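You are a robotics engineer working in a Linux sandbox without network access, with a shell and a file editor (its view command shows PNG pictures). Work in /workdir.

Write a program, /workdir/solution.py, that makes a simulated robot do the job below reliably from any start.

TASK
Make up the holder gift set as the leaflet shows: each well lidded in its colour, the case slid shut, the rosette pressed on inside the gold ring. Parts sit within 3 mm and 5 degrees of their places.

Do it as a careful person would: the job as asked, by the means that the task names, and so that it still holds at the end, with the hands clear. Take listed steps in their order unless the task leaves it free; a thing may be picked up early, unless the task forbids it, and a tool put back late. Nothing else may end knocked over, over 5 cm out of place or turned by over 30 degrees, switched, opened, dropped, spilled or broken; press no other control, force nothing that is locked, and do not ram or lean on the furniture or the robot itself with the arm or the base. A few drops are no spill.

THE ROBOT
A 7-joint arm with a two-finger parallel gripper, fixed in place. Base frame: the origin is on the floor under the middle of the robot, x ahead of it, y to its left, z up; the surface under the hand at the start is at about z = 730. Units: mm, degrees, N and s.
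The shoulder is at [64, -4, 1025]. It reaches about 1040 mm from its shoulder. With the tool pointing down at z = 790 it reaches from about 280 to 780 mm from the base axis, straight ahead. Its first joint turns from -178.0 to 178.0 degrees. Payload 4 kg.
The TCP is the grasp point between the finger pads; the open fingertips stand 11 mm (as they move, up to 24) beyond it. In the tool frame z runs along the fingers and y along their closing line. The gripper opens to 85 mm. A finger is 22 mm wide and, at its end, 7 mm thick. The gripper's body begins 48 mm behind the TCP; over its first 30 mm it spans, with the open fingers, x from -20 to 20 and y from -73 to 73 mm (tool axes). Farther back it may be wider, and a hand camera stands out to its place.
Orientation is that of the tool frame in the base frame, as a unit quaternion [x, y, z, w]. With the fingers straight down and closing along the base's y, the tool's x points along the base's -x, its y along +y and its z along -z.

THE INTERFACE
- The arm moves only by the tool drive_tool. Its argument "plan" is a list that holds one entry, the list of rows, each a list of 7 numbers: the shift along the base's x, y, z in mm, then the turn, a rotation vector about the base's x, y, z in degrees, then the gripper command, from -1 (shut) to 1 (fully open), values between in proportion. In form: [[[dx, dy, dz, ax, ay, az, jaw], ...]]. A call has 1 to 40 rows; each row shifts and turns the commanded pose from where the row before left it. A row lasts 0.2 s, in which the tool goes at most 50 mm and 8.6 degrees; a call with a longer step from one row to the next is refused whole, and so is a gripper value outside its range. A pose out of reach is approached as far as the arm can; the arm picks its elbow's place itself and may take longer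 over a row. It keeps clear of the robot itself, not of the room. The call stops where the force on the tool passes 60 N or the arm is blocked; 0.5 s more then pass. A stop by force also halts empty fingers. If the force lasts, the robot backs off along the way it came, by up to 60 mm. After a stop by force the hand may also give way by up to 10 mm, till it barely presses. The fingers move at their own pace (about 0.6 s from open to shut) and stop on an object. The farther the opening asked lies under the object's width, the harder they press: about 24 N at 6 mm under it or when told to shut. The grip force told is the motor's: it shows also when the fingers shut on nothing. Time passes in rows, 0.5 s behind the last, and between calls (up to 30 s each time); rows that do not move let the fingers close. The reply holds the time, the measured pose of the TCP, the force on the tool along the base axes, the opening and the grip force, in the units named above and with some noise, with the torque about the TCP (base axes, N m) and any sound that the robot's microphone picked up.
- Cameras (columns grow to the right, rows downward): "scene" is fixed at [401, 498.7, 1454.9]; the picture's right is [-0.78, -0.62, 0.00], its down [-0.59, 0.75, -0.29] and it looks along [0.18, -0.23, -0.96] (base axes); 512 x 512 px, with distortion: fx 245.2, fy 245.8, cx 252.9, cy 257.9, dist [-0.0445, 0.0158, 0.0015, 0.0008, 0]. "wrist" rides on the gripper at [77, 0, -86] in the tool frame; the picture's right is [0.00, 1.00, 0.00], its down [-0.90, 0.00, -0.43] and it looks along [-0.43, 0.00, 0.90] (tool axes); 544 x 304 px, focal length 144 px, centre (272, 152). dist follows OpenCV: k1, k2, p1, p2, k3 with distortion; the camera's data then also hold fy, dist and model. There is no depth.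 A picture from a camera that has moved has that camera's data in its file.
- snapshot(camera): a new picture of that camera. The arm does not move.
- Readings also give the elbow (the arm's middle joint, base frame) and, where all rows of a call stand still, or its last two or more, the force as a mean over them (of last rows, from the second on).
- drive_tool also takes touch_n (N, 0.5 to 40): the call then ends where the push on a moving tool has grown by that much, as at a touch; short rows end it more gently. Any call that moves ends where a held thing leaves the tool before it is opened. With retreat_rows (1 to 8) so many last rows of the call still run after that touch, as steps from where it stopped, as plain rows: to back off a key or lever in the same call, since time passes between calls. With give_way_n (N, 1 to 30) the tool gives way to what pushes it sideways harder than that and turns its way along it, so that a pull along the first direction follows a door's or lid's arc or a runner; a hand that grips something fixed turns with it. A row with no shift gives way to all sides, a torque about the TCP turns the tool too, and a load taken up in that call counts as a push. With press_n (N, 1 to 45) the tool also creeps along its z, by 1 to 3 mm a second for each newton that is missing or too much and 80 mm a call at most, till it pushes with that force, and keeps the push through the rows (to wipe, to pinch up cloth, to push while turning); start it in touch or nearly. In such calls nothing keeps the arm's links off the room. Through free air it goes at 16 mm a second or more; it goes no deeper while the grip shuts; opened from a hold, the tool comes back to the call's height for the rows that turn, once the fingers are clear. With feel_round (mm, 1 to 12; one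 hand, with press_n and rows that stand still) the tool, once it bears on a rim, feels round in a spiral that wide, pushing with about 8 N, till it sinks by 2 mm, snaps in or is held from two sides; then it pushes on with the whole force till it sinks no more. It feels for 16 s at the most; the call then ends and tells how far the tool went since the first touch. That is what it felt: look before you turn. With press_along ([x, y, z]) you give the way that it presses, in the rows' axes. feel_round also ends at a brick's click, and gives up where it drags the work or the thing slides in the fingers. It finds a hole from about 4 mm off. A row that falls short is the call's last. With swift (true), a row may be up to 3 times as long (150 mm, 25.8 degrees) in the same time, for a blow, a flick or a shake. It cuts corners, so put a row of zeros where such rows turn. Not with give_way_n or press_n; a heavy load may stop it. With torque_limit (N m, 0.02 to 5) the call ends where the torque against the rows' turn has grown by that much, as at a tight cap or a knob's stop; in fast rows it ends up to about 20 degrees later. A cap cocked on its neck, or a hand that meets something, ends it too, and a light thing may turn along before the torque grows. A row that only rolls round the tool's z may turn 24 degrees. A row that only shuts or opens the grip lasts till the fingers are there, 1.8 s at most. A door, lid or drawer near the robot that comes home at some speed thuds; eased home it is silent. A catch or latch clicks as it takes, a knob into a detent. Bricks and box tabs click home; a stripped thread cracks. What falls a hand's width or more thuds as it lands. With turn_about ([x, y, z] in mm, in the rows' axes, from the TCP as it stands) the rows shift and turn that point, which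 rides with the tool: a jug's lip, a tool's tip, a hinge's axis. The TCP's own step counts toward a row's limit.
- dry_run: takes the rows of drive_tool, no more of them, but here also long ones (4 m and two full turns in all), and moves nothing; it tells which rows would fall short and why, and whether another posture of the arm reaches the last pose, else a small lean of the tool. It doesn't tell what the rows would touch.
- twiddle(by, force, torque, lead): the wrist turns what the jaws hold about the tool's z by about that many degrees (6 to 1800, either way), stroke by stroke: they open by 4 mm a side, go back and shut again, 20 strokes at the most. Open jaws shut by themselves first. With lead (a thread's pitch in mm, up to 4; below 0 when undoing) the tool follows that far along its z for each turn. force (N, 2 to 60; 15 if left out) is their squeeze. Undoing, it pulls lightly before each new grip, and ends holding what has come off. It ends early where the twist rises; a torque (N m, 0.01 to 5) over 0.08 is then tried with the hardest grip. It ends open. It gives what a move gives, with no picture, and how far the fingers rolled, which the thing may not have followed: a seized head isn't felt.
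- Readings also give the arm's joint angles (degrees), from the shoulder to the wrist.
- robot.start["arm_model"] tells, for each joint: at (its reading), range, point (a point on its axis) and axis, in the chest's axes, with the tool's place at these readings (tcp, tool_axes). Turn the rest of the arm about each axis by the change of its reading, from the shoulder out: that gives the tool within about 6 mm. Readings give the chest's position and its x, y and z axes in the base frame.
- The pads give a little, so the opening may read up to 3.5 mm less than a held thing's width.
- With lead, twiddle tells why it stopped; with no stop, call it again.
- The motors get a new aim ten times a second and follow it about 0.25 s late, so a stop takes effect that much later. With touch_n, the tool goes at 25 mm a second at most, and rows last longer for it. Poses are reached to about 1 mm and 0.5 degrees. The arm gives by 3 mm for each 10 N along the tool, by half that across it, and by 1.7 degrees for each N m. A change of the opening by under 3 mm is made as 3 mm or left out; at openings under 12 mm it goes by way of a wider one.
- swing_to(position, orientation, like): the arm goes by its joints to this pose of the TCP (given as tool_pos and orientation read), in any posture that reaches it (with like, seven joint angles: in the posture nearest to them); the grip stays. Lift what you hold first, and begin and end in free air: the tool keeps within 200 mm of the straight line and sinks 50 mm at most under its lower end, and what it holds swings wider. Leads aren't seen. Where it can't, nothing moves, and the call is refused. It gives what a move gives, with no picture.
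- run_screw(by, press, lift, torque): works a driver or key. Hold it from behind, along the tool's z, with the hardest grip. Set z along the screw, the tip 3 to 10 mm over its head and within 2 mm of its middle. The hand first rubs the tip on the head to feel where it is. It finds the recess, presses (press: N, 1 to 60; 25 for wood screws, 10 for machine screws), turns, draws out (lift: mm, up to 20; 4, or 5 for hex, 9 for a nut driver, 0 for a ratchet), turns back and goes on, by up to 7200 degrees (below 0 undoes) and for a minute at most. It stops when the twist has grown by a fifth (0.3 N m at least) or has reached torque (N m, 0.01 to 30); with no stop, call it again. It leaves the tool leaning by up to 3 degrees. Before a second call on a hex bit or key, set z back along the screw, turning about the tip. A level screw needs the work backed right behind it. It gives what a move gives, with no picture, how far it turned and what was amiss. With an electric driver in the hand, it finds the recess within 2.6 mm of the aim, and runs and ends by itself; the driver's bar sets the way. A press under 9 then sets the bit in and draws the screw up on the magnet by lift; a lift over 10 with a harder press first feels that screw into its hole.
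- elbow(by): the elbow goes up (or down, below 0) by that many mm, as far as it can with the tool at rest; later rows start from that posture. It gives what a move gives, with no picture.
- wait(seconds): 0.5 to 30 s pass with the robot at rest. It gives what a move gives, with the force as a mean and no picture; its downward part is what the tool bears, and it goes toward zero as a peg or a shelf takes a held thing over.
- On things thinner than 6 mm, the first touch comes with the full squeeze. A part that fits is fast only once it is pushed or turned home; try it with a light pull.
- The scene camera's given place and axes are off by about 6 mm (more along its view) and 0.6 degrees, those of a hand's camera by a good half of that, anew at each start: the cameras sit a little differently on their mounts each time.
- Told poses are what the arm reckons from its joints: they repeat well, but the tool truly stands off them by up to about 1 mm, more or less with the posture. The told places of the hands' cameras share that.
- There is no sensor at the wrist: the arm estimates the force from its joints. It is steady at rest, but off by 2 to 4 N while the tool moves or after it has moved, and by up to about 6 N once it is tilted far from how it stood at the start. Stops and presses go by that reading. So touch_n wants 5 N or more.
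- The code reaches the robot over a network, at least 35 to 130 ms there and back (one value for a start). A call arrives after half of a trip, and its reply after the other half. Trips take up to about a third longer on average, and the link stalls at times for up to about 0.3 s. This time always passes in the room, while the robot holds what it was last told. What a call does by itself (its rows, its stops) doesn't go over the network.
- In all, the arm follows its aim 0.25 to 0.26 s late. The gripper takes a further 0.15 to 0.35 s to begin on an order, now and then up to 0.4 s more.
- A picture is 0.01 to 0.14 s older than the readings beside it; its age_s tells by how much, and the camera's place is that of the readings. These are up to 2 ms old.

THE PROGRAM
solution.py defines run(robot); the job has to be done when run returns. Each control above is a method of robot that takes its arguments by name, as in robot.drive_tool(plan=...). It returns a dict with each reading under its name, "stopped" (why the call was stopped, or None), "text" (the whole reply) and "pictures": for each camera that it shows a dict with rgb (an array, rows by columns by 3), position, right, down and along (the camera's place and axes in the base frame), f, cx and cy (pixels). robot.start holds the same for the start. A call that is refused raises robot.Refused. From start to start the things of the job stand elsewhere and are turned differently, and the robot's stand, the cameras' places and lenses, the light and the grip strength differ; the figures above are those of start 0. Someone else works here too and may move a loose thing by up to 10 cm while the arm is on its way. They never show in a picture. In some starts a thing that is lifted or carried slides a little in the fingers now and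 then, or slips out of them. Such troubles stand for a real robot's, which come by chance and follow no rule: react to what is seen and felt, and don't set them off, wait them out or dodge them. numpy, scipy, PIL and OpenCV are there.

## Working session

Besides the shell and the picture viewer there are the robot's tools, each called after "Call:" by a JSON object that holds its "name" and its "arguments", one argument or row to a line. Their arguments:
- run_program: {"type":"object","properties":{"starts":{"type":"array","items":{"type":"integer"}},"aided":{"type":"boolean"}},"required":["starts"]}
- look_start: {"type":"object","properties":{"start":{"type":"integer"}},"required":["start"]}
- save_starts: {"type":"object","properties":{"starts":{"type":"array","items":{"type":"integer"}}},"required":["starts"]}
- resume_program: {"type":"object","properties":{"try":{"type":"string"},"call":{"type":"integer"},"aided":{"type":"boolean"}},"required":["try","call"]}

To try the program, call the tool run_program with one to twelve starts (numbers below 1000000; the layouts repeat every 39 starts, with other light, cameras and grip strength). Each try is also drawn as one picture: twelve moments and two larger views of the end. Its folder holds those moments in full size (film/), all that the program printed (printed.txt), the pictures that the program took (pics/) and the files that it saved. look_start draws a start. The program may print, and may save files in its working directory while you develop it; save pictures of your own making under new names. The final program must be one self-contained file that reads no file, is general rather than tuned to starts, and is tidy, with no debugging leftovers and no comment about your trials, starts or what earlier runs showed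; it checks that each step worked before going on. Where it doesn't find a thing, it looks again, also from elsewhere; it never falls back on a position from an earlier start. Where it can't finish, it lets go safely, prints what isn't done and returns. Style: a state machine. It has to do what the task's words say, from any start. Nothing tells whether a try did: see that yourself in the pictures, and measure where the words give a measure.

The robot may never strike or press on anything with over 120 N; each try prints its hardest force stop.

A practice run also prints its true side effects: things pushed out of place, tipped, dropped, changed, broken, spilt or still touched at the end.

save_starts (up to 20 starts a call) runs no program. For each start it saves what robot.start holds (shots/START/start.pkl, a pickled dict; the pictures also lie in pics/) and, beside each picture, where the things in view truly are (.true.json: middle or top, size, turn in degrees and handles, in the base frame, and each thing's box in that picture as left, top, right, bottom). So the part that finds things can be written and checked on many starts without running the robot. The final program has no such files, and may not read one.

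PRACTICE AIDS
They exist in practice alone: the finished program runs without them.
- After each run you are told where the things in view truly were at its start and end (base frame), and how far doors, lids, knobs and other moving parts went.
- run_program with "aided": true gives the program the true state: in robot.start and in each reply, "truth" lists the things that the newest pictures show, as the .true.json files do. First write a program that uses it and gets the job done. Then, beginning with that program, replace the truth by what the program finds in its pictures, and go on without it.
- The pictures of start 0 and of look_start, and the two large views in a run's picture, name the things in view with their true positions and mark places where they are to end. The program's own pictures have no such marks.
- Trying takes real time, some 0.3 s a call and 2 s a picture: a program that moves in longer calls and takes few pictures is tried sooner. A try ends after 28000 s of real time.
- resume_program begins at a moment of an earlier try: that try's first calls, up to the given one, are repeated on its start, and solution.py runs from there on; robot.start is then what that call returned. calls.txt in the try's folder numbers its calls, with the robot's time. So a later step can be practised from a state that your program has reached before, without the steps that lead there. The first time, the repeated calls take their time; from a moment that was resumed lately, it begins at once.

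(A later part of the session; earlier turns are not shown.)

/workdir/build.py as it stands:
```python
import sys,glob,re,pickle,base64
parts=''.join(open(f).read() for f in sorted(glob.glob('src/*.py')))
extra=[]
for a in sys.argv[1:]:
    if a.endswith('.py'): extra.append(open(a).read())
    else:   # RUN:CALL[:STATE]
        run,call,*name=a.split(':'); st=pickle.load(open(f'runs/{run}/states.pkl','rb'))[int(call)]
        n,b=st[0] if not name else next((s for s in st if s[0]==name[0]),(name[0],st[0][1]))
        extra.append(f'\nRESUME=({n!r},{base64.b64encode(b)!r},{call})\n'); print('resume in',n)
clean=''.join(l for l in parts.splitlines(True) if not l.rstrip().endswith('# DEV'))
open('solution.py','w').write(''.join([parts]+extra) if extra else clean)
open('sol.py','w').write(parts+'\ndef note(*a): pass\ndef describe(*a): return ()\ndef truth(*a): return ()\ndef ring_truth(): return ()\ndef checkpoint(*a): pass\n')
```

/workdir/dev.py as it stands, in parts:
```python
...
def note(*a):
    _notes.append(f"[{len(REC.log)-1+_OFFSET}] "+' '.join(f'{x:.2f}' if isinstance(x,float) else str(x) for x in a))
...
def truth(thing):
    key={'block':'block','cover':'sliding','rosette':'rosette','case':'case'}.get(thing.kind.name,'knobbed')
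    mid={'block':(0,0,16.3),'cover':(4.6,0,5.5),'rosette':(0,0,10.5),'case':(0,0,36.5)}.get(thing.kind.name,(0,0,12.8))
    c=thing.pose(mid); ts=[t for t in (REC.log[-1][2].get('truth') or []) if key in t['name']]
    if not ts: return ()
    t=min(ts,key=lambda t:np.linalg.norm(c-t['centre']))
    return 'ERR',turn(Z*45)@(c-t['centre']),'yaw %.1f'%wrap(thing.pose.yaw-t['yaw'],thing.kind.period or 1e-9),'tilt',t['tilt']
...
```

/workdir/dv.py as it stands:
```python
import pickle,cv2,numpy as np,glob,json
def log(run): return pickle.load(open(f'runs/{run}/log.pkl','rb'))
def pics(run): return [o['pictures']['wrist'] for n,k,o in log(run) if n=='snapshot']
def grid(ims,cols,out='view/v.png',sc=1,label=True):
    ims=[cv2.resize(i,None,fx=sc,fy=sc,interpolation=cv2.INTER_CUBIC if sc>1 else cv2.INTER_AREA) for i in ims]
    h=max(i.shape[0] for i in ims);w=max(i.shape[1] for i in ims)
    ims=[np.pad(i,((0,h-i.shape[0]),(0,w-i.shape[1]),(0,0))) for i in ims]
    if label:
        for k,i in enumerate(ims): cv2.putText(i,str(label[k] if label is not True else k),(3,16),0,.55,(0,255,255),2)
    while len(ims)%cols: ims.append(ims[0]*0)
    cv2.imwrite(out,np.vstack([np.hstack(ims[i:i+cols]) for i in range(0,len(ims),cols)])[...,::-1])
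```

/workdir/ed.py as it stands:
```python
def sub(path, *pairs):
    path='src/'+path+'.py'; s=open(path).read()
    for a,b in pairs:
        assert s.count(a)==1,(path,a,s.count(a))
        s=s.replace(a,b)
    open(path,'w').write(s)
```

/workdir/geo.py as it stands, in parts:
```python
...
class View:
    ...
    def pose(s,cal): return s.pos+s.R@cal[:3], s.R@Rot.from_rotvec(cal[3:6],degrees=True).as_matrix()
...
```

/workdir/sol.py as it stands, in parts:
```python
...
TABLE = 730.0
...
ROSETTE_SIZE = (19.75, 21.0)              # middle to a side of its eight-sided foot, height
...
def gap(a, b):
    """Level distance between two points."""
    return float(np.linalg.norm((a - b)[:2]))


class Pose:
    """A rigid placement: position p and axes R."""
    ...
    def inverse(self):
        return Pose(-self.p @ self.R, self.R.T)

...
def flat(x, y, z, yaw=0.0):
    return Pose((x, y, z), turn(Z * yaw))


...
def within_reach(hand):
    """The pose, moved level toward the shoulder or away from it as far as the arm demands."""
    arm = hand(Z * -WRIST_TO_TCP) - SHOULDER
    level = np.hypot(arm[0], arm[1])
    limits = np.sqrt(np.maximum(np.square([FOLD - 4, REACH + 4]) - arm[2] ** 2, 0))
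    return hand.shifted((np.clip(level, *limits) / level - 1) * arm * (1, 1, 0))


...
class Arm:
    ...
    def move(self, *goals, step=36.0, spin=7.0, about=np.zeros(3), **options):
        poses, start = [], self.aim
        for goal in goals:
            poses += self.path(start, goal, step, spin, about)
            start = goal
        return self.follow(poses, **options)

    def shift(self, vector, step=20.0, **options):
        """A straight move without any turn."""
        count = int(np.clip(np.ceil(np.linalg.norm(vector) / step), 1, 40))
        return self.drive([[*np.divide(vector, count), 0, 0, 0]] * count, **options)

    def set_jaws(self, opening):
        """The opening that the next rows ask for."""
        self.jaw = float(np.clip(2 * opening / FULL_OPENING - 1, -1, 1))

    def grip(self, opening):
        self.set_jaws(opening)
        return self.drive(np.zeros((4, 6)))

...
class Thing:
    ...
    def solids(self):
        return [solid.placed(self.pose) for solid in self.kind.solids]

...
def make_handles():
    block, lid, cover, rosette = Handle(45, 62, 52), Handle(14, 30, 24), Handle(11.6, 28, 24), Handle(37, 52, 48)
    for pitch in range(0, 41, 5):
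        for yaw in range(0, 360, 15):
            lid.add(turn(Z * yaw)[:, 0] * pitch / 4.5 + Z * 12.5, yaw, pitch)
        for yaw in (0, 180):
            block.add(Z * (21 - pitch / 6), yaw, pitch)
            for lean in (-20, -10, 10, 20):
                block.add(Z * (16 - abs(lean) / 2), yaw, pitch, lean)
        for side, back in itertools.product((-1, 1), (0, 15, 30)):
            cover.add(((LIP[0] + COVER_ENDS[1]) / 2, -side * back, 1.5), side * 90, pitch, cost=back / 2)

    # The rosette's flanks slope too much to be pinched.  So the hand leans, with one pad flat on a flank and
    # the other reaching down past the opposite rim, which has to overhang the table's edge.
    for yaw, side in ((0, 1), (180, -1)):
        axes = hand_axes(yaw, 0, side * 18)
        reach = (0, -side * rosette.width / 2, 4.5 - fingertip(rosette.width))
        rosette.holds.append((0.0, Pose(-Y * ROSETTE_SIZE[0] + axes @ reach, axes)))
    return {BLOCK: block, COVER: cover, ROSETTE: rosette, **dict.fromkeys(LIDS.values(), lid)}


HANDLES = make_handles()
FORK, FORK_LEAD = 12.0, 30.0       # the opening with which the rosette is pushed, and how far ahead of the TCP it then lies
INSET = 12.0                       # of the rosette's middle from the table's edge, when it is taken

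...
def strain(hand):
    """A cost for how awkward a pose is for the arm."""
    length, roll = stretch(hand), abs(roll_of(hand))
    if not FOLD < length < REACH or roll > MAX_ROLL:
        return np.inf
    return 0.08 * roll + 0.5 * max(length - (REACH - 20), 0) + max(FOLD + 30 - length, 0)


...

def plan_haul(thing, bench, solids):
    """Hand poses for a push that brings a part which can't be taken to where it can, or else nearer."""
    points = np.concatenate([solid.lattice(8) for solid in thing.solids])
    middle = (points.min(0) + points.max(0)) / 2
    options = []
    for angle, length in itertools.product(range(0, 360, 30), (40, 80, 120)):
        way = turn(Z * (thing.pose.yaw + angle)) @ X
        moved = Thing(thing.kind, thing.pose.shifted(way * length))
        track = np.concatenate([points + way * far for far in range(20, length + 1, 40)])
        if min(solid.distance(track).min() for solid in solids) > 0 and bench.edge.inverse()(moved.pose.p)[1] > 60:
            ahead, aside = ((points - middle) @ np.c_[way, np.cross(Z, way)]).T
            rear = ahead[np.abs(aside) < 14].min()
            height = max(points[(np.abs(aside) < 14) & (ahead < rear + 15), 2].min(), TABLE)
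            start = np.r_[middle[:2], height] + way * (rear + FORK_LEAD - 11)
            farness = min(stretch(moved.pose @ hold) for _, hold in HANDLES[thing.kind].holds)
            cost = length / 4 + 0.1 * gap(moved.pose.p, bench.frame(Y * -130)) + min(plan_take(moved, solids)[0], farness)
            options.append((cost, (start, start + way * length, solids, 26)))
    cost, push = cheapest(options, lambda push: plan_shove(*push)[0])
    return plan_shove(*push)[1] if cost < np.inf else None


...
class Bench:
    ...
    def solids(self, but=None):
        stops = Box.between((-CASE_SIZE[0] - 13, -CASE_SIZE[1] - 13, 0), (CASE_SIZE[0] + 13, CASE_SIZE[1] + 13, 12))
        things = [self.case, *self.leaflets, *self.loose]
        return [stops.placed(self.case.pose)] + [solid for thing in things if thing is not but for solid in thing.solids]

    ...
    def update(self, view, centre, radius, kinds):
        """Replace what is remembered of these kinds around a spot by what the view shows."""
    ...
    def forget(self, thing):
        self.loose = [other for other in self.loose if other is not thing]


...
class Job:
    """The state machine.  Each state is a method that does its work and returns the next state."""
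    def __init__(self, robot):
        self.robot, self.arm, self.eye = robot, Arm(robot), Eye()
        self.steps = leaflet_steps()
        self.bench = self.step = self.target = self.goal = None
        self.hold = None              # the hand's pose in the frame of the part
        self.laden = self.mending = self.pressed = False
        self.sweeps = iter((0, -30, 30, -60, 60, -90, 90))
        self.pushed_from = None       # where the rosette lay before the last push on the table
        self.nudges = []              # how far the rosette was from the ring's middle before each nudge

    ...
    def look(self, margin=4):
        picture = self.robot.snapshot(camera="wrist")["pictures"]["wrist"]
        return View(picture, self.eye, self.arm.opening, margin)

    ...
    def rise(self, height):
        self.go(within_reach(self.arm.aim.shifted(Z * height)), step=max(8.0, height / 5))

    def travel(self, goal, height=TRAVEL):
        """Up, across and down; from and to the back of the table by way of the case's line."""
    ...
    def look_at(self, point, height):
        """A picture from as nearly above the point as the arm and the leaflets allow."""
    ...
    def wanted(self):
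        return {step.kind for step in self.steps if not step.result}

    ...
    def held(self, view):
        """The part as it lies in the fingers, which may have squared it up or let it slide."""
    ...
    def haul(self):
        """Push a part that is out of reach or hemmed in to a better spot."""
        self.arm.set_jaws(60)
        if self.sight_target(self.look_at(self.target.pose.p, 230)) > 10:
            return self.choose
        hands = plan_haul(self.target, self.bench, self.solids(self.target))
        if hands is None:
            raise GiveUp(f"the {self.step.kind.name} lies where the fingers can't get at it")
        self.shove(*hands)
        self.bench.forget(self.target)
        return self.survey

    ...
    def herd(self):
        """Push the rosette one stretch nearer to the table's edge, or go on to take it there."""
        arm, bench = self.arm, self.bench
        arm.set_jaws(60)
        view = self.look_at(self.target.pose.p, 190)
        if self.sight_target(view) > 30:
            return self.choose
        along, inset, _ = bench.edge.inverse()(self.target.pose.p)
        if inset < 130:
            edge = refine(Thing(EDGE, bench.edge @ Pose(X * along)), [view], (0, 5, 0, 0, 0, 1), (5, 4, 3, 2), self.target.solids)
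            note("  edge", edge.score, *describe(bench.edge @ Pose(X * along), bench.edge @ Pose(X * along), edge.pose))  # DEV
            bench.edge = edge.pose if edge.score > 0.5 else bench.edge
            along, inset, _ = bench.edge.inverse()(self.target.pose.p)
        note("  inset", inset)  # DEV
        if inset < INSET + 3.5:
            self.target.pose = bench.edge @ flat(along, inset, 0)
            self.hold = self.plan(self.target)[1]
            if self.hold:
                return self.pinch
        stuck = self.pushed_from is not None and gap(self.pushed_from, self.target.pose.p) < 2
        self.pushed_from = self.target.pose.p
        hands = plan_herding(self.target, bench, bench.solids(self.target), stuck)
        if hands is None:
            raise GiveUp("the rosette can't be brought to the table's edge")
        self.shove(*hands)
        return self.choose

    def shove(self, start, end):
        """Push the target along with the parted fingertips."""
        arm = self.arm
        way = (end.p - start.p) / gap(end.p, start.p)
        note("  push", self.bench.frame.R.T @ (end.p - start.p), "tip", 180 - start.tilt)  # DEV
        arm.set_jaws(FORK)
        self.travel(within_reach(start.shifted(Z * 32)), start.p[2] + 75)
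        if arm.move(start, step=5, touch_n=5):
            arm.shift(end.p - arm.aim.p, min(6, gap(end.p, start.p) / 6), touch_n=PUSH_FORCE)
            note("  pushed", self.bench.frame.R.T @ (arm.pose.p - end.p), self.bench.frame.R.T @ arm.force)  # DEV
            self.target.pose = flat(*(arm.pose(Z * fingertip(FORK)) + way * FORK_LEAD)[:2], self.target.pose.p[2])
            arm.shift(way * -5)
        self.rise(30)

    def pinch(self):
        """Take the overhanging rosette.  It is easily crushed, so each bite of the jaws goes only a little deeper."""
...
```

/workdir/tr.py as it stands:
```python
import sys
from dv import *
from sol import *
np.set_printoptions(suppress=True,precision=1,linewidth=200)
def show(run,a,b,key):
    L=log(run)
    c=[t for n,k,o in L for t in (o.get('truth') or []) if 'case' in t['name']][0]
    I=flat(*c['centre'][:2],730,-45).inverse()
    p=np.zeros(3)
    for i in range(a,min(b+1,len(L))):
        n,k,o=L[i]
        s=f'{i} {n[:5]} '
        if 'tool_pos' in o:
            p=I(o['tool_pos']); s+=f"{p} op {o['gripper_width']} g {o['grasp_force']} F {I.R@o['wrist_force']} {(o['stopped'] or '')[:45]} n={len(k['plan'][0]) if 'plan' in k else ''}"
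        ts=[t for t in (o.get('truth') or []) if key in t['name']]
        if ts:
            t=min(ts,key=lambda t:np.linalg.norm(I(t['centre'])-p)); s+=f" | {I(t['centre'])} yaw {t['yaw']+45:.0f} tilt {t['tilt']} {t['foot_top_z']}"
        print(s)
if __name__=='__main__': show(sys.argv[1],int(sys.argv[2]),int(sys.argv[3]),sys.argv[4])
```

Call:
{"name": "run_program", "arguments": {
  "starts": [11,14,15,16,18,35],
  "aided": true
}}

```text
start 11: the program ran to its end; ended at 880 s after 407 calls; force stops 0; side effects: none; picture: runs/056_start11/film.png
truly, at the start (base frame, mm): waxed holder block middle [287.0, 379.0, 746.0], turned 173.0 degrees; waxed holder block middle [482.0, 472.0, 746.0], turned 141.0 degrees; waxed holder block middle [426.0, 184.0, 746.0], turned 48.0 degrees; knobbed lid middle [354.0, 288.0, 743.0], turned 61.0 degrees; knobbed lid middle [615.0, 55.0, 743.0], turned -82.0 degrees; knobbed lid middle [568.0, 0.0, 743.0], turned -146.0 degrees; knobbed lid middle [546.0, 186.0, 743.0], turned -43.0 degrees; knobbed lid middle [511.0, 105.0, 743.0], turned -30.0 degrees; knobbed lid middle [479.0, 369.0, 743.0], turned 69.0 degrees; sliding fretwork lid middle [807.0, -57.0, 747.0], turned -12.0 degrees; stick-on rosette middle [418.0, 429.0, 740.0], turned 100.0 degrees; presentation case middle [631.0, 250.0, 766.0], turned -45.0 degrees
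truly, at the end (base frame, mm): waxed holder block middle [681.0, 201.0, 752.0], turned -135.0 degrees; waxed holder block middle [582.0, 299.0, 752.0], turned 45.0 degrees; knobbed lid middle [597.0, 314.0, 775.0], turned 46.0 degrees; knobbed lid middle [567.0, 284.0, 775.0], turned -43.0 degrees; knobbed lid middle [696.0, 217.0, 775.0], turned -30.0 degrees; knobbed lid middle [667.0, 186.0, 775.0], turned 55.0 degrees; sliding fretwork lid middle [635.0, 248.0, 802.0], turned -45.0 degrees; stick-on rosette middle [631.0, 251.0, 806.0], turned 114.0 degrees; presentation case middle [631.0, 250.0, 766.0], turned -45.0 degrees; leaflet middle [797.0, 432.0, 863.0], turned -39.0 degrees

start 14: the program ran to its end; ended at 644 s after 384 calls; force stops 0; side effects: none; picture: runs/056_start14/film.png
truly, at the start (base frame, mm): waxed holder block middle [446.0, 601.0, 746.0], turned -110.0 degrees; waxed holder block middle [311.0, 519.0, 746.0], turned 69.0 degrees; waxed holder block middle [423.0, 283.0, 746.0], turned 17.0 degrees; knobbed lid middle [446.0, 178.0, 743.0], turned 140.0 degrees; knobbed lid middle [497.0, 137.0, 743.0], turned -51.0 degrees; knobbed lid middle [554.0, 103.0, 743.0], turned 142.0 degrees; knobbed lid middle [480.0, 480.0, 743.0], turned 84.0 degrees; knobbed lid middle [812.0, 136.0, 743.0], turned 55.0 degrees; knobbed lid middle [553.0, 238.0, 743.0], turned 169.0 degrees; sliding fretwork lid middle [718.0, -3.0, 752.0], turned -45.0 degrees; stick-on rosette middle [282.0, 413.0, 740.0], turned -132.0 degrees; wooden collar middle [206.0, 519.0, 754.0], turned -49.0 degrees; narrow ribbon reel middle [165.0, 560.0, 763.0], turned 130.0 degrees; narrow ribbon reel middle [124.0, 601.0, 763.0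], turned 130.0 degrees; narrow ribbon reel middle [83.0, 642.0, 763.0], turned 130.0 degrees; stop peg middle [14.0, 676.0, 758.0], turned -45.0 degrees
truly, at the end (base frame, mm): waxed holder block middle [680.0, 271.0, 752.0], turned -135.0 degrees; waxed holder block middle [581.0, 369.0, 752.0], turned 45.0 degrees; knobbed lid middle [665.0, 256.0, 775.0], turned 139.0 degrees; knobbed lid middle [695.0, 286.0, 775.0], turned 161.0 degrees; knobbed lid middle [565.0, 354.0, 775.0], turned 68.0 degrees; knobbed lid middle [596.0, 384.0, 775.0], turned 176.0 degrees; sliding fretwork lid middle [633.0, 317.0, 802.0], turned -45.0 degrees; stick-on rosette middle [630.0, 321.0, 806.0], turned -91.0 degrees; presentation case middle [631.0, 321.0, 766.0], turned -45.0 degrees; leaflet middle [823.0, 522.0, 863.0], turned -53.0 degrees

start 15: the program ran to its end; ended at 494 s after 280 calls; force stops 0; side effects: none; picture: runs/056_start15/film.png
truly, at the start (base frame, mm): waxed holder block middle [337.0, 355.0, 746.0], turned -126.0 degrees; waxed holder block middle [181.0, 401.0, 746.0], turned 21.0 degrees; waxed holder block middle [378.0, 237.0, 746.0], turned 40.0 degrees; knobbed lid middle [471.0, 469.0, 743.0], turned -74.0 degrees; knobbed lid middle [664.0, 101.0, 743.0], turned -86.0 degrees; knobbed lid middle [525.0, 108.0, 743.0], turned 30.0 degrees; knobbed lid middle [511.0, 216.0, 743.0], turned -42.0 degrees; knobbed lid middle [443.0, 143.0, 743.0], turned -167.0 degrees; knobbed lid middle [571.0, 54.0, 743.0], turned -2.0 degrees; sliding fretwork lid middle [726.0, -93.0, 753.0], turned -50.0 degrees; stick-on rosette middle [385.0, 510.0, 740.0], turned -108.0 degrees; wooden collar middle [171.0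, 484.0, 754.0], turned -49.0 degrees; narrow ribbon reel middle [130.0, 525.0, 763.0], turned 130.0 degrees; narrow ribbon reel middle [89.0, 566.0, 763.0], turned 130.0 degrees; narrow ribbon reel middle [48.0, 607.0, 763.0], turned 130.0 degrees
truly, at the end (base frame, mm): waxed holder block middle [547.0, 335.0, 752.0], turned -135.0 degrees; waxed holder block middle [646.0, 237.0, 752.0], turned 45.0 degrees; knobbed lid middle [563.0, 350.0, 775.0], turned -89.0 degrees; knobbed lid middle [533.0, 320.0, 775.0], turned -70.0 degrees; knobbed lid middle [662.0, 252.0, 775.0], turned 45.0 degrees; knobbed lid middle [631.0, 221.0, 775.0], turned 27.0 degrees; sliding fretwork lid middle [598.0, 282.0, 802.0], turned -45.0 degrees; stick-on rosette middle [595.0, 287.0, 806.0], turned 109.0 degrees; presentation case middle [595.0, 286.0, 766.0], turned -45.0 degrees; leaflet middle [791.0, 460.0, 863.0], turned -41.0 degrees

start 16: the program ran to its end; ended at 556 s after 309 calls; force stops 0; side effects: none; picture: runs/056_start16/film.png
truly, at the start (base frame, mm): waxed holder block middle [382.0, 454.0, 746.0], turned 148.0 degrees; waxed holder block middle [210.0, 390.0, 746.0], turned 178.0 degrees; waxed holder block middle [492.0, 619.0, 746.0], turned -78.0 degrees; knobbed lid middle [307.0, 262.0, 743.0], turned -9.0 degrees; knobbed lid middle [417.0, 152.0, 743.0], turned 151.0 degrees; knobbed lid middle [748.0, 182.0, 743.0], turned -74.0 degrees; knobbed lid middle [325.0, 564.0, 743.0], turned 2.0 degrees; knobbed lid middle [430.0, 239.0, 743.0], turned 55.0 degrees; knobbed lid middle [513.0, 181.0, 743.0], turned -72.0 degrees; sliding fretwork lid middle [648.0, -3.0, 752.0], turned -45.0 degrees; stick-on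 rosette middle [354.0, 341.0, 740.0], turned 130.0 degrees; presentation case middle [561.0, 320.0, 766.0], turned -45.0 degrees
truly, at the end (base frame, mm): waxed holder block middle [511.0, 370.0, 752.0], turned -135.0 degrees; waxed holder block middle [610.0, 272.0, 752.0], turned -135.0 degrees; knobbed lid middle [595.0, 256.0, 775.0], turned -24.0 degrees; knobbed lid middle [495.0, 354.0, 775.0], turned 167.0 degrees; knobbed lid middle [626.0, 287.0, 775.0], turned 60.0 degrees; knobbed lid middle [526.0, 385.0, 775.0], turned -41.0 degrees; sliding fretwork lid middle [563.0, 318.0, 802.0], turned -45.0 degrees; stick-on rosette middle [561.0, 320.0, 806.0], turned -27.0 degrees; presentation case middle [560.0, 321.0, 766.0], turned -45.0 degrees; leaflet middle [840.0, 403.0, 863.0], turned -53.0 degrees

start 18: the program ran to its end; ended at 625 s after 357 calls; force stops 0; side effects: none; picture: runs/056_start18/film.png
truly, at the start (base frame, mm): waxed holder block middle [590.0, 610.0, 746.0], turned -29.0 degrees; waxed holder block middle [425.0, 537.0, 746.0], turned 76.0 degrees; waxed holder block middle [392.0, 255.0, 746.0], turned -35.0 degrees; knobbed lid middle [489.0, 168.0, 743.0], turned -40.0 degrees; knobbed lid middle [351.0, 346.0, 743.0], turned -73.0 degrees; knobbed lid middle [561.0, 63.0, 743.0], turned -36.0 degrees; knobbed lid middle [500.0, 459.0, 743.0], turned -70.0 degrees; knobbed lid middle [589.0, 208.0, 743.0], turned -25.0 degrees; knobbed lid middle [618.0, 118.0, 743.0], turned 106.0 degrees; sliding fretwork lid middle [757.0, 55.0, 747.0], turned 64.0 degrees; stick-on rosette middle [342.0, 581.0, 740.0], turned -25.0 degrees; wooden collar middle [206.0, 519.0, 754.0], turned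 -49.0 degrees; narrow ribbon reel middle [165.0, 560.0, 763.0], turned 130.0 degrees; narrow ribbon reel middle [124.0, 601.0, 763.0], turned 130.0 degrees; narrow ribbon reel middle [83.0, 642.0, 763.0], turned 130.0 degrees; presentation case middle [631.0, 320.0, 766.0], turned -45.0 degrees
truly, at the end (base frame, mm): waxed holder block middle [581.0, 370.0, 752.0], turned 45.0 degrees; waxed holder block middle [681.0, 272.0, 752.0], turned 45.0 degrees; knobbed lid middle [666.0, 258.0, 775.0], turned -26.0 degrees; knobbed lid middle [566.0, 355.0, 775.0], turned -88.0 degrees; knobbed lid middle [697.0, 288.0, 775.0], turned -9.0 degrees; knobbed lid middle [597.0, 386.0, 775.0], turned 121.0 degrees; sliding fretwork lid middle [635.0, 318.0, 802.0], turned -45.0 degrees; stick-on rosette middle [632.0, 323.0, 806.0], turned -17.0 degrees; presentation case middle [631.0, 321.0, 766.0], turned -45.0 degrees; leaflet middle [822.0, 407.0, 863.0], turned -49.0 degrees

start 35: the program ran to its end; ended at 530 s after 299 calls; force stops 0; side effects: none; picture: runs/056_start35/film.png
truly, at the start (base frame, mm): waxed holder block middle [291.0, 400.0, 746.0], turned 18.0 degrees; waxed holder block middle [507.0, 386.0, 746.0], turned 49.0 degrees; waxed holder block middle [428.0, 247.0, 746.0], turned -136.0 degrees; knobbed lid middle [468.0, 182.0, 743.0], turned -22.0 degrees; knobbed lid middle [542.0, 120.0, 743.0], turned -25.0 degrees; knobbed lid middle [595.0, 38.0, 743.0], turned -30.0 degrees; knobbed lid middle [555.0, 230.0, 743.0], turned -124.0 degrees; knobbed lid middle [629.0, 169.0, 743.0], turned -44.0 degrees; knobbed lid middle [643.0, 99.0, 743.0], turned -51.0 degrees; sliding fretwork lid middle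 [818.0, -34.0, 751.0], turned -5.0 degrees; stick-on rosette middle [531.0, 535.0, 740.0], turned -35.0 degrees; wooden collar middle [242.0, 484.0, 754.0], turned -49.0 degrees; narrow ribbon reel middle [201.0, 525.0, 763.0], turned 130.0 degrees; narrow ribbon reel middle [160.0, 566.0, 763.0], turned 130.0 degrees
truly, at the end (base frame, mm): waxed holder block middle [616.0, 334.0, 752.0], turned 45.0 degrees; waxed holder block middle [667.0, 285.0, 752.0], turned 45.0 degrees; waxed holder block middle [715.0, 236.0, 752.0], turned -135.0 degrees; knobbed lid middle [700.0, 220.0, 775.0], turned -22.0 degrees; knobbed lid middle [601.0, 319.0, 775.0], turned -124.0 degrees; knobbed lid middle [730.0, 250.0, 775.0], turned -44.0 degrees; knobbed lid middle [632.0, 349.0, 775.0], turned -35.0 degrees; sliding fretwork lid middle [669.0, 282.0, 802.0], turned -45.0 degrees; stick-on rosette middle [667.0, 286.0, 806.0], turned -27.0 degrees; presentation case middle [666.0, 285.0, 766.0], turned -45.0 degrees; leaflet middle [804.0, 494.0, 863.0], turned -38.0 degrees
```

```bash
cd /workdir; python3 sm.py 056
```

```text
# 056_start11 {'survey': 11, 'haul': 9, 'hunt': 1, 'herd': 4} 
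    [44] held block 0.91 2 [ 0. -0. 3.] [-0. 0.3 -0. ] 44.80 ERR [0.5 0.3 0.2] yaw -0.2 tilt 1
    [196] pushed [91.2 55.3 11.3] [ 1.3 1.2 -1.4]
    [209] pushed [111.1 53.8 9.9] [ 0.4 0.7 -0.8]
    [222] pushed [113.9 51. 8.1] [ 0.6 1.8 -0.7]
    [235] pushed [116.2 43.7 8.9] [ 0.1 1.5 -1.6]
    [248] pushed [118. 40. 8.3] [-0.6 0.1 -0.1]
    [261] pushed [119.6 33.5 9.5] [ 0.4 0.4 -0.7]
    [274] pushed [123.6 27.2 8.1] [-0.1 1.5 -0.1]
    [287] pushed [125.9 24.4 5.8] [0.4 1.1 0.1]
    [399] ring [-0.6 1.4 0. ] False ERR [-0.2 1.6 0.8] yaw 20.9 tilt 0 TRUE [-0.3 -0.7]
    [406] ring [-0.7 1.1 0. ] True ERR [-0.1 1.3 0.7] yaw 21.0 tilt 0 TRUE [-0.3 -0.7]
    END rosette-ring [-0.3 -0.7] cover-case [-0.4  1.4]
# 056_start14 {'survey': 3, 'grasp': 13, 'carry': 12, 'recover': 4, 'inspect': 10, 'hunt': 1, 'herd': 5, 'pinch': 3, 'stick': 3} 
    [25] STOP stopped in row 7: the held thing left the tool
    [25] SOUND heard: thud
    [25] LOST at [-241.7 -51. 92.1]
    [29] lies ERR [51.8 14.8 92.4] yaw -5.2 tilt 0
    [88] grip 0.00 28.70 [-1.5 -2.6 0.2]
    [137] STOP stopped in row 12: the held thing left the tool
    [137] SOUND heard: thud
    [137] LOST at [ 78.1 -50. 96.6]
    [141] lies ERR [-0. 76.8 96.4] yaw -0.0 tilt 0
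    [145] result 0.23 [0.2 3.5 7.7] [-0.6 0.1 -0. ] ERR [70.3 2.4 7.9] yaw -0.0 tilt 0
    [294] LOST at [-234. -264.3 14.1]
    [298] lies ERR [-0.9 0.1 14.6] yaw -15.3 tilt 0
    [330] LOST at [-233.4 -266.5 13.6]
    [334] lies ERR [ 0.4 -1.3 14.1] yaw -21.5 tilt 0
    [376] ring [-0.2 1.4 0. ] False ERR [0. 0.6 0.7] yaw 0.7 tilt 0 TRUE [-0.3 0.7]
    [383] ring [-0.7 1.1 0. ] True ERR [-0.3 0.8 0.9] yaw 0.6 tilt 0 TRUE [-0.3 0.7]
    END rosette-ring [-0.3  0.7] cover-case [-0.4 -1.4]
# 056_start15 {'grasp': 11, 'hunt': 1, 'herd': 3} 
    [139] grip 0.00 34.30 [1. 1.4 0. ]
    [233] pushed [1.2 2.7 0. ] [ 0.1 2.5 -0.3]
    [272] ring [-0.3 1.7 0. ] False ERR [-0.3 1.8 0.9] yaw -19.1 tilt 0 TRUE [-0.3 0.7]
    [279] ring [-0.8 1.5 0. ] True ERR [0.1 1.5 1. ] yaw -19.1 tilt 0 TRUE [-1.1 1.4]
    END rosette-ring [-1.1  1.4] cover-case [ 0.3 -0.7]
# 056_start16 {'hunt': 1, 'herd': 5, 'pinch': 3, 'stick': 2, 'recover': 1} 
    [26] held block 0.88 2 [0. 0. 3.6] [-0.1 1. -0.3] 44.80 ERR [ 0.6 -0.1 1. ] yaw 0.5 tilt 4
    [256] LOST at [-280. -261.8 14. ]
    [260] lies ERR [ 2. -1.5 14.5] yaw 4.5 tilt 0
    [301] ring [ 1.8 -1.1 0. ] False ERR [-0.2 -1.4 1.1] yaw -17.7 tilt 0 TRUE [ 1.8 -0. ]
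    [308] ring [ 1.8 -1. 0. ] True ERR [-0.2 -1.5 1.1] yaw -17.8 tilt 0 TRUE [ 1.8 -0. ]
    END rosette-ring [1.8 0. ] cover-case [-0.4  0. ]
# 056_start18 {'grasp': 16, 'carry': 16, 'recover': 4, 'rest': 2, 'hunt': 2, 'check_top': 5, 'herd': 3} 
    [23] STOP stopped in row 6: the held thing left the tool
    [23] LOST at [-299.5 6.9 24.9]
    [27] lies ERR [-4.4 -2. 25.2] yaw 5.8 tilt 0
    [50] grip 49.10 29.90 [-1.4 0.2 1.6]
    [67] held block 0.94 2 [0.5 0.1 5.7] [-0. 0.3 -0.1] 44.70 ERR [-0.6 1.1 0.5] yaw 0.4 tilt 0
    [237] held cover 0.91 2 [-1. -0.3 3.9] [ 2.2 -0.6 0.1] 12.00 ERR [-0.3 0.7 -0. ] yaw 0.2 tilt 2
    [247] STOP stopped in row 6: the held thing left the tool
    [247] LOST at [ 49.9 -168.9 78.6]
    [251] lies ERR [-0.2 1.7 74.1] yaw 0.2 tilt 0
    [253] result 0.15 [14.2 50. 1.4] [-0. -0.1 0.2] ERR [-35.9 220.2 63. ] yaw 0.2 tilt 0
    [260] held cover 0.91 2 [-4.1 0. 4. ] [-0.7 -1.1 -0.4] 12.00 ERR [-0.3 1.3 0.3] yaw -0.3 tilt 2
    [261] STOP stopped in row 11: the held thing left the tool
    [261] LOST at [ 234. -152.6 94.1]
    [265] lies ERR [29.1 2. 77.6] yaw 2.7 tilt 4
    [271] STOP stopped in row 5: the held thing left the tool
    [271] LOST at [ 203.5 -152.4 66.2]
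    [275] lies ERR [ 1.1 1.1 49.3] yaw -0.2 tilt 4
    [277] result 0.15 [14.6 50.4 1.1] [-0. -0. -0.1] ERR [-187.9 203.8 50.7] yaw 3.0 tilt 4
    [307] pushed [ 2.9 -0.4 0.7] [ 1. 0.8 -1. ]
    [349] ring [-0.4 1.3 0. ] False ERR [-1.2 0. 0.9] yaw 17.0 tilt 0 TRUE [-0.3 2.1]
    [356] ring [-0.7 1.3 0. ] True ERR [-0.6 0.4 1.3] yaw 17.0 tilt 0 TRUE [-1.1 1.4]
    END rosette-ring [-1.1  1.4] cover-case [0.3 0.7]
# 056_start35 {'survey': 3, 'hunt': 1, 'haul': 1, 'herd': 3} 
    [213] held cover 0.78 2 [-1.1 -0.4 2.6] [0.8 0. 0.1] 12.00 ERR [-0.2 -0.6 -0.5] yaw 0.2 tilt 4
    [223] entered False [ 0.4 -0.6 -0.9]
    [227] entered False [-1. 0. 0.]
    [263] seen rosette 0.8621085 [-272.4 -266.3 0. ] ERR [-0.6 -3.3 0.5] yaw 19.7 tilt 0
    [291] ring [ 1.2 -0.4 0. ] False ERR [ 1.1 -1.6 0.9] yaw -18.4 tilt 0 TRUE [-0.3 0.7]
    [298] ring [1.2 0.7 0. ] True ERR [ 0.9 -1. 0.8] yaw -18.3 tilt 0 TRUE [0.4 1.4]
    END rosette-ring [0.4 1.4] cover-case [-0.4  0. ]
```

```bash
cd /workdir; python3 tr.py 056_start11 193 198 slid | cut -c1-190; python3 tr.py 056_start11 286 304 slid | grep -v snaps | cut -c1-190| tail -8; grep "push" runs/056_start11/notes.txt | head -18 | cut -c1-90; for s in 14 16; do awk '/== pinch/{f=1} f' runs/056_start$s/notes.txt | grep "squeeze\|inset\|LOST\|pinch" | awk '/squeeze/{printf "%s/%s/%s ", substr($3,1,4),substr($4,1,4),substr($5,1,3); next} {print}' ; echo; done
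```

```text
193 snaps  | [341.5 -92.6  17. ] yaw 33 tilt 7 [730.0, 764.0]
194 drive [467.3 -13.6  66.3] op 11.6 g 0.0 F [1.1 0.4 0.3]  n=14 | [341.5 -92.6  17. ] yaw 33 tilt 7 [730.0, 764.0]
195 drive [467.9 -13.9  33.7] op 11.6 g 0.1 F [2.1 0.4 0.4]  n=9 | [341.5 -92.6  17. ] yaw 33 tilt 7 [730.0, 764.0]
196 drive [426.8 -43.   45.4] op 11.6 g 0.1 F [ 1.3  1.2 -1.4] stopped in row 12: the force on the tool chan n=27 | [ 327.4 -102.5   17. ] yaw 28 tilt 7 [730.0, 764.0]
197 drive [430.9 -40.   44.8] op 11.6 g 0.0 F [ 0.6  0.4 -1.7]  n=1 | [ 327.4 -102.5   17. ] yaw 28 tilt 7 [730.0, 764.0]
198 drive [430.8 -40.3  75.3] op 11.6 g 0.1 F [ 0.3  0.8 -3. ]  n=6 | [ 327.4 -102.5   17. ] yaw 28 tilt 7 [730.0, 764.0]
294 drive [-279.  -144.1  258.1] op 85.3 g 0.0 F [ 2.8  1.3 -2.3]  n=11 | [ 329.5 -131.5   21. ] yaw 10 tilt 11 [730.0, 772.0]
296 drive [ 321.5 -212.8  142.1] op 60.3 g 0.1 F [-0.   1.7 -1.3]  n=21 | [ 329.5 -131.5   21. ] yaw 10 tilt 11 [730.0, 772.0]
298 drive [453.7 -29.   61. ] op 12.0 g 0.0 F [ 1.8  1.5 -1.3]  n=13 | [ 329.5 -131.5   21. ] yaw 10 tilt 11 [730.0, 772.0]
299 drive [453.7 -28.6  29.3] op 12.0 g 0.1 F [ 1.7  0.6 -1.6]  n=9 | [ 329.5 -131.5   21. ] yaw 10 tilt 11 [730.0, 772.0]
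300 drive [ 335.9 -127.3   30. ] op 12.0 g 0.0 F [ 3.7  2.5 -1.7]  n=26 | [ 328.1 -198.    20. ] yaw -5 tilt 3 [733.0, 767.0]
301 drive [ 339.8 -124.9   29.3] op 12.0 g 0.1 F [ 2.7  1.4 -1.7]  n=1 | [ 328.1 -198.    20. ] yaw -5 tilt 3 [733.0, 767.0]
302 drive [ 339.7 -123.6   60.3] op 12.0 g 0.0 F [ 3.   1.6 -1.9]  n=6 | [ 328.1 -198.    20. ] yaw -5 tilt 3 [733.0, 767.0]
303 drive [ 280.5 -145.2  258.2] op 85.3 g 0.0 F [ 2.8  0.6 -2.4]  n=16 | [ 328.1 -198.    20. ] yaw -5 tilt 3 [733.0, 767.0]
[193]   push [-131.4  -84.1    0. ] tip 40.00
[196]   pushed [91.2 55.3 11.3] [ 1.3  1.2 -1.4]
[206]   push [-136.7  -72.5    0. ] tip 35.00
[209]   pushed [111.1  53.8   9.9] [ 0.4  0.7 -0.8]
[219]   push [-139.5  -67.     0. ] tip 35.00
[222]   pushed [113.9  51.    8.1] [ 0.6  1.8 -0.7]
[232]   push [-142.4  -60.6    0. ] tip 35.00
[235]   pushed [116.2  43.7   8.9] [ 0.1  1.5 -1.6]
[245]   push [-145.   -54.1    0. ] tip 35.00
[248]   pushed [118.   40.    8.3] [-0.6  0.1 -0.1]
[258]   push [-147.3  -47.3    0. ] tip 35.00
[261]   pushed [119.6  33.5   9.5] [ 0.4  0.4 -0.7]
[271]   push [-149.4  -40.4    0. ] tip 35.00
[274]   pushed [123.6  27.2   8.1] [-0.1  1.5 -0.1]
[284]   push [-151.1  -33.3    0. ] tip 35.00
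[287]   pushed [125.9  24.4   5.8] [0.4 1.1 0.1]
[297]   push [-117.9 -100.3    0. ] tip 35.00
[300]   pushed [0.2 0.7 0.3] [ 3.7  2.6 -1.7]
[282] == pinch
42.0/42.5/1.1 [294]   LOST at [-234.  -264.3   14.1]
[300]   inset 9.70
[300] == pinch
42.0/41.9/0.1 41.6/41.9/0.1 41.2/41.2/0.0 40.8/41.2/0.0 40.4/40.0/0.1 40.0/40.0/0.1 39.6/40.0/0.0 39.2/39.1/0.2 38.8/39.1/0.0 38.4/38.8/1.1 [330]   LOST at [-233.4 -266.5   13.6]
[336]   inset 8.88
[336] == pinch
42.0/42.5/0.1 41.6/41.2/0.0 41.2/41.2/0.1 40.8/41.2/0.0 40.4/40.3/0.1 40.0/40.3/0.0 39.6/40.3/0.1 39.2/39.1/0.1 38.8/39.1/0.1 38.4/38.4/0.1 38.0/38.4/0.0 37.6/37.5/1.2 
[240] == pinch
42.0/42.0/0.0 41.6/42.0/0.1 41.2/41.2/0.8 [256]   LOST at [-280.  -261.8   14. ]
[262]   inset 11.80
[262] == pinch
[269]   inset 12.02
[269] == pinch
42.0/42.0/0.2 41.6/42.0/0.2 41.2/41.2/0.7 40.8/41.2/0.3 40.4/40.5/0.9 
```

```bash
cd /workdir
python3 - <<'E'
from ed import sub
sub('g_plan',('def plan_haul(thing, bench, solids):','def plan_haul(thing, bench, solids, blocked):'),
('''to where it can, or else nearer."""''','''to where it can, or else nearer.

    The directions in `blocked` have been tried in vain.
    """'''),
('''            options.append((cost, (start, start + way * length, solids, 26)))''','''            cost += 100 * sum(way @ other > 0.93 for other in blocked)
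            options.append((cost, (start, start + way * length, solids, 26)))'''),
('INSET = 12.0 ','INSET = 10.5 '),
('rosette.holds.append((0.0, Pose(-Y * ROSETTE_SIZE[0] + axes @ reach, axes)))','rosette.holds.append((0.0, Pose(-Y * ROSETTE_SIZE[0] + axes @ reach, axes)))'))
sub('h_job',('plan_haul(self.target, self.bench, self.solids(self.target))','plan_haul(self.target, self.bench, self.solids(self.target), self.blocked)'),
('''        self.shove(*hands)
        self.bench.forget(self.target)
''','''        if not self.shove(*hands):
            self.blocked.append((hands[1].p - hands[0].p) / gap(hands[1].p, hands[0].p))
        self.bench.forget(self.target)
'''),
('''        self.pushed_from = None ''','''        self.blocked = []             # directions in which a part could not be hauled
        self.pushed_from = None '''),
('''parted fingertips."""
        arm = self.arm
''','''parted fingertips.  False if something was in the way."""
        arm = self.arm
'''),
('''        if arm.move(start, step=5, touch_n=5):
            arm.shift(end.p''','''        through = arm.move(start, step=5, touch_n=5)
        if through:
            through = arm.shift(end.p'''),
('''            arm.shift(way * -5)
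        self.rise(30)
''','''            arm.shift(way * -5)
        self.rise(30)
        return through
'''),
('''            self.target.pose = bench.edge @ flat(along, inset, 0)
''','''            self.target.pose = bench.edge @ flat(along, inset + 2, 0)       # the outer pad is to touch first
'''),('if inset < INSET + 3.5:','if inset < INSET + 3:'))
E
cat > exp16.py <<'E'

def around(job, spot):
    x,y,_=job.bench.frame.inverse()(spot); views=[]
    for dx,dy,h in ((0,0,230),(-120,0,200),(0,-120,200),(120,0,200),(0,90,220)):
        views.append(job.look_at(job.bench.frame((x+dx,y+dy,0)),h))
    return views
def main(r):
    job=Job(r); arm=job.arm
    seed=int(abs(r.start['pictures']['wrist']['rgb'].astype(int).sum()))%100000; rng=np.random.default_rng(seed)
    state=job.find_case; samples=[]; first=None
    while state:
        if state==job.carry:
            if first is None: first=int(rng.integers(0,3)) if MODE=='A' else int(rng.integers(3,7))
            k=job.steps.index(job.step)
            if k>=first:
                job.rise(25); job.held(job.look(1)); F=job.bench.frame
                side=rng.choice(3,p=[.55,.35,.1]); d=rng.uniform(-14,30)
                x,y=((rng.uniform(-100,100),-60+d),(-117+d,rng.uniform(-45,45)),(117-d,rng.uniform(-45,45)))[side]
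                part=arm.aim@job.hold.inverse()
                for _ in range(50):
                    goal=flat(*F((x,y,0))[:2],TABLE+95,F.yaw+rng.choice([90,270])+rng.normal()*30)@job.hold
                    if strain(goal)<np.inf: break
                job.travel(within_reach(goal)); job.laden=False; arm.grip(HANDLES[job.step.kind].gape+8); job.rise(40); arm.set_jaws(60)
                views=around(job,goal.p); i=len(r.log)-1
                samples.append(dict(call=i,kind=job.step.kind.name,spot=goal.p,placed=[(s.result.kind.name,s.result.pose.p,s.result.pose.R) for s in job.steps if isinstance(s.result,Thing) and s.result.score>0]))
                t=truth(Thing(job.step.kind,flat(*goal.p[:2],TABLE+20)))
                note('DROP',job.step.kind.name,side,float(d),*t)
                n=len([t for t in job.bench.loose if t.kind is job.step.kind])
                job.bench.update(views[0],goal.p,200,job.wanted())
                if len([t for t in job.bench.loose if t.kind is job.step.kind])<=n or job.step.tries>2:
                    job.step.result=Thing(job.step.kind,flat(0,0,0),0)
                    if k==(2 if MODE=='A' else 8): break
                state=job.choose; continue
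        try: state=state()
        except Lost: state=job.recover
        except GiveUp as e: note('giveup',e); break
    _pk.dump(samples,open('samples.pkl','wb'))
E
echo "MODE='A'" > mA.py; echo "MODE='B'" > mB.py; python3 build.py dev.py exp16.py mA.py
```

```text
(no output)
```

Call:
{"name": "run_program", "arguments": {
  "starts": [19,20,21,22,23],
  "aided": true
}}

```text
start 19: the program ran to its end; ended at 139 s after 73 calls; force stops 0; side effects: none; picture: runs/057_start19/film.png
truly, at the start (base frame, mm): waxed holder block middle [342.0, 345.0, 746.0], turned -36.0 degrees; waxed holder block middle [313.0, 505.0, 746.0], turned -45.0 degrees; waxed holder block middle [422.0, 258.0, 746.0], turned 166.0 degrees; knobbed lid middle [518.0, 176.0, 743.0], turned -115.0 degrees; knobbed lid middle [434.0, 131.0, 743.0], turned 26.0 degrees; knobbed lid middle [552.0, 92.0, 743.0], turned -94.0 degrees; knobbed lid middle [712.0, 120.0, 743.0], turned 111.0 degrees; knobbed lid middle [433.0, 456.0, 743.0], turned -37.0 degrees; knobbed lid middle [839.0, 36.0, 743.0], turned -132.0 degrees; sliding fretwork lid middle [683.0, -38.0, 752.0], turned -45.0 degrees; stick-on rosette middle [557.0, 545.0, 740.0], turned 22.0 degrees; presentation case middle [596.0, 285.0, 766.0], turned -45.0 degrees
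truly, at the end (base frame, mm): waxed holder block middle [629.0, 214.0, 787.0], turned -93.0 degrees; waxed holder block middle [596.0, 285.0, 752.0], turned -135.0 degrees; waxed holder block middle [547.0, 333.0, 752.0], turned -135.0 degrees; knobbed lid middle [518.0, 176.0, 743.0], turned -115.0 degrees; knobbed lid middle [434.0, 131.0, 743.0], turned 26.0 degrees; knobbed lid middle [552.0, 92.0, 743.0], turned -94.0 degrees; knobbed lid middle [712.0, 120.0, 743.0], turned 111.0 degrees; knobbed lid middle [433.0, 456.0, 743.0], turned -37.0 degrees; knobbed lid middle [839.0, 36.0, 743.0], turned -132.0 degrees; sliding fretwork lid middle [683.0, -38.0, 752.0], turned -45.0 degrees; stick-on rosette middle [557.0, 545.0, 740.0], turned 22.0 degrees; presentation case middle [596.0, 285.0, 766.0], turned -45.0 degrees; leaflet middle [795.0, 387.0, 863.0], turned -47.0 degrees

start 20: the program ran to its end; ended at 161 s after 83 calls; force stops 0; side effects: none; picture: runs/057_start20/film.png
truly, at the start (base frame, mm): waxed holder block middle [367.0, 494.0, 746.0], turned 69.0 degrees; waxed holder block middle [280.0, 342.0, 746.0], turned 27.0 degrees; waxed holder block middle [222.0, 515.0, 746.0], turned 26.0 degrees; knobbed lid middle [290.0, 239.0, 743.0], turned 17.0 degrees; knobbed lid middle [138.0, 312.0, 743.0], turned -48.0 degrees; knobbed lid middle [435.0, 93.0, 743.0], turned -25.0 degrees; knobbed lid middle [407.0, 215.0, 743.0], turned 107.0 degrees; knobbed lid middle [671.0, 215.0, 743.0], turned -60.0 degrees; knobbed lid middle [470.0, 159.0, 743.0], turned 143.0 degrees; sliding fretwork lid middle [593.0, 18.0, 743.0], turned 45.0 degrees; stick-on rosette middle [331.0, 576.0, 740.0], turned -62.0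 degrees; presentation case middle [490.0, 320.0, 766.0], turned -45.0 degrees; wooden collar middle [65.0, 519.0, 754.0], turned -49.0 degrees
truly, at the end (base frame, mm): waxed holder block middle [442.0, 369.0, 752.0], turned 45.0 degrees; waxed holder block middle [526.0, 289.0, 765.0], turned -71.0 degrees; waxed holder block middle [485.0, 278.0, 815.0], turned -94.0 degrees; knobbed lid middle [290.0, 239.0, 743.0], turned 17.0 degrees; knobbed lid middle [138.0, 312.0, 743.0], turned -48.0 degrees; knobbed lid middle [435.0, 93.0, 743.0], turned -25.0 degrees; knobbed lid middle [407.0, 215.0, 743.0], turned 107.0 degrees; knobbed lid middle [671.0, 215.0, 743.0], turned -60.0 degrees; sliding fretwork lid middle [593.0, 18.0, 743.0], turned 45.0 degrees; stick-on rosette middle [331.0, 576.0, 740.0], turned -62.0 degrees; presentation case middle [490.0, 320.0, 766.0], turned -45.0 degrees; leaflet middle [692.0, 504.0, 863.0], turned -44.0 degrees

start 21: the program ran to its end; ended at 143 s after 77 calls; force stops 0; side effects: none; picture: runs/057_start21/film.png
truly, at the start (base frame, mm): waxed holder block middle [202.0, 366.0, 746.0], turned 115.0 degrees; waxed holder block middle [280.0, 281.0, 746.0], turned 72.0 degrees; waxed holder block middle [399.0, 204.0, 746.0], turned 51.0 degrees; knobbed lid middle [389.0, 83.0, 743.0], turned 112.0 degrees; knobbed lid middle [667.0, 99.0, 743.0], turned 12.0 degrees; knobbed lid middle [500.0, 0.0, 743.0], turned -53.0 degrees; knobbed lid middle [422.0, 387.0, 743.0], turned -120.0 degrees; knobbed lid middle [498.0, 128.0, 743.0], turned 116.0 degrees; knobbed lid middle [549.0, 77.0, 743.0], turned -39.0 degrees; sliding fretwork lid middle [700.0, -155.0, 751.0], turned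 -35.0 degrees; stick-on rosette middle [348.0, 419.0, 740.0], turned 14.0 degrees; presentation case middle [561.0, 250.0, 766.0], turned -45.0 degrees; wooden collar middle [136.0, 448.0, 754.0], turned -49.0 degrees; narrow ribbon reel middle [95.0, 489.0, 763.0], turned 130.0 degrees; leaflet middle [727.0, 436.0, 863.0], turned -53.0 degrees; narrow ribbon reel middle [54.0, 530.0, 763.0], turned 130.0 degrees
truly, at the end (base frame, mm): waxed holder block middle [587.0, 77.0, 752.0], turned -40.0 degrees; waxed holder block middle [600.0, 224.0, 765.0], turned 96.0 degrees; waxed holder block middle [526.0, 299.0, 765.0], turned 88.0 degrees; knobbed lid middle [389.0, 83.0, 743.0], turned 112.0 degrees; knobbed lid middle [667.0, 99.0, 743.0], turned 12.0 degrees; knobbed lid middle [500.0, 0.0, 743.0], turned -53.0 degrees; knobbed lid middle [422.0, 387.0, 743.0], turned -120.0 degrees; knobbed lid middle [487.0, 125.0, 743.0], turned 125.0 degrees; knobbed lid middle [542.0, 68.0, 743.0], turned -37.0 degrees; sliding fretwork lid middle [700.0, -155.0, 751.0], turned -35.0 degrees; stick-on rosette middle [348.0, 419.0, 740.0], turned 14.0 degrees; presentation case middle [561.0, 250.0, 766.0], turned -45.0 degrees; leaflet middle [727.0, 436.0, 863.0], turned -53.0 degrees

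start 22: the program ran to its end; ended at 128 s after 73 calls; force stops 0; side effects: none; picture: runs/057_start22/film.png
truly, at the start (base frame, mm): waxed holder block middle [254.0, 423.0, 746.0], turned 34.0 degrees; waxed holder block middle [388.0, 518.0, 746.0], turned 99.0 degrees; waxed holder block middle [321.0, 345.0, 746.0], turned 50.0 degrees; knobbed lid middle [368.0, 228.0, 743.0], turned 130.0 degrees; knobbed lid middle [500.0, 216.0, 743.0], turned 111.0 degrees; knobbed lid middle [522.0, 128.0, 743.0], turned -79.0 degrees; knobbed lid middle [478.0, 295.0, 743.0], turned 147.0 degrees; knobbed lid middle [715.0, 202.0, 743.0], turned -2.0 degrees; knobbed lid middle [442.0, 173.0, 743.0], turned -28.0 degrees; sliding fretwork lid middle [756.0, -10.0, 748.0], turned 150.0 degrees; stick-on rosette middle [201.0, 521.0, 740.0], turned 164.0 degrees; presentation case middle [561.0, 391.0, 766.0], turned -45.0 degrees
truly, at the end (base frame, mm): waxed holder block middle [512.0, 440.0, 752.0], turned 45.0 degrees; waxed holder block middle [508.0, 477.0, 819.0], turned 30.0 degrees; waxed holder block middle [560.0, 391.0, 752.0], turned 45.0 degrees; knobbed lid middle [368.0, 228.0, 743.0], turned 130.0 degrees; knobbed lid middle [500.0, 216.0, 743.0], turned 111.0 degrees; knobbed lid middle [522.0, 128.0, 743.0], turned -79.0 degrees; knobbed lid middle [478.0, 295.0, 743.0], turned 147.0 degrees; knobbed lid middle [715.0, 202.0, 743.0], turned -2.0 degrees; knobbed lid middle [442.0, 173.0, 743.0], turned -28.0 degrees; sliding fretwork lid middle [756.0, -10.0, 748.0], turned 150.0 degrees; stick-on rosette middle [201.0, 521.0, 740.0], turned 164.0 degrees; presentation case middle [561.0, 391.0, 766.0], turned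 -45.0 degrees; leaflet middle [847.0, 437.0, 863.0], turned -53.0 degrees; wooden collar middle [136.0, 590.0, 754.0], turned -49.0 degrees

start 23: the program ran to its end; ended at 135 s after 73 calls; force stops 0; side effects: none; picture: runs/057_start23/film.png
truly, at the start (base frame, mm): waxed holder block middle [448.0, 540.0, 746.0], turned -129.0 degrees; waxed holder block middle [338.0, 424.0, 746.0], turned 81.0 degrees; waxed holder block middle [399.0, 345.0, 746.0], turned 42.0 degrees; knobbed lid middle [337.0, 283.0, 743.0], turned -45.0 degrees; knobbed lid middle [528.0, 132.0, 743.0], turned -41.0 degrees; knobbed lid middle [583.0, 191.0, 743.0], turned -111.0 degrees; knobbed lid middle [278.0, 488.0, 743.0], turned -124.0 degrees; knobbed lid middle [478.0, 258.0, 743.0], turned 167.0 degrees; knobbed lid middle [744.0, 224.0, 743.0], turned -127.0 degrees; sliding fretwork lid middle [666.0, 4.0, 752.0], turned -45.0 degrees; stick-on rosette middle [396.0, 618.0, 740.0], turned 33.0 degrees; presentation case middle [561.0, 391.0, 766.0], turned -45.0 degrees
truly, at the end (base frame, mm): waxed holder block middle [649.0, 318.0, 814.0], turned 65.0 degrees; waxed holder block middle [561.0, 391.0, 752.0], turned 45.0 degrees; waxed holder block middle [512.0, 440.0, 752.0], turned 45.0 degrees; knobbed lid middle [337.0, 283.0, 743.0], turned -45.0 degrees; knobbed lid middle [528.0, 132.0, 743.0], turned -41.0 degrees; knobbed lid middle [583.0, 191.0, 743.0], turned -111.0 degrees; knobbed lid middle [278.0, 488.0, 743.0], turned -124.0 degrees; knobbed lid middle [478.0, 258.0, 743.0], turned 167.0 degrees; knobbed lid middle [744.0, 224.0, 743.0], turned -127.0 degrees; sliding fretwork lid middle [666.0, 4.0, 752.0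], turned -45.0 degrees; stick-on rosette middle [396.0, 618.0, 740.0], turned 33.0 degrees; presentation case middle [561.0, 391.0, 766.0], turned -45.0 degrees; leaflet middle [815.0, 457.0, 863.0], turned -32.0 degrees
```

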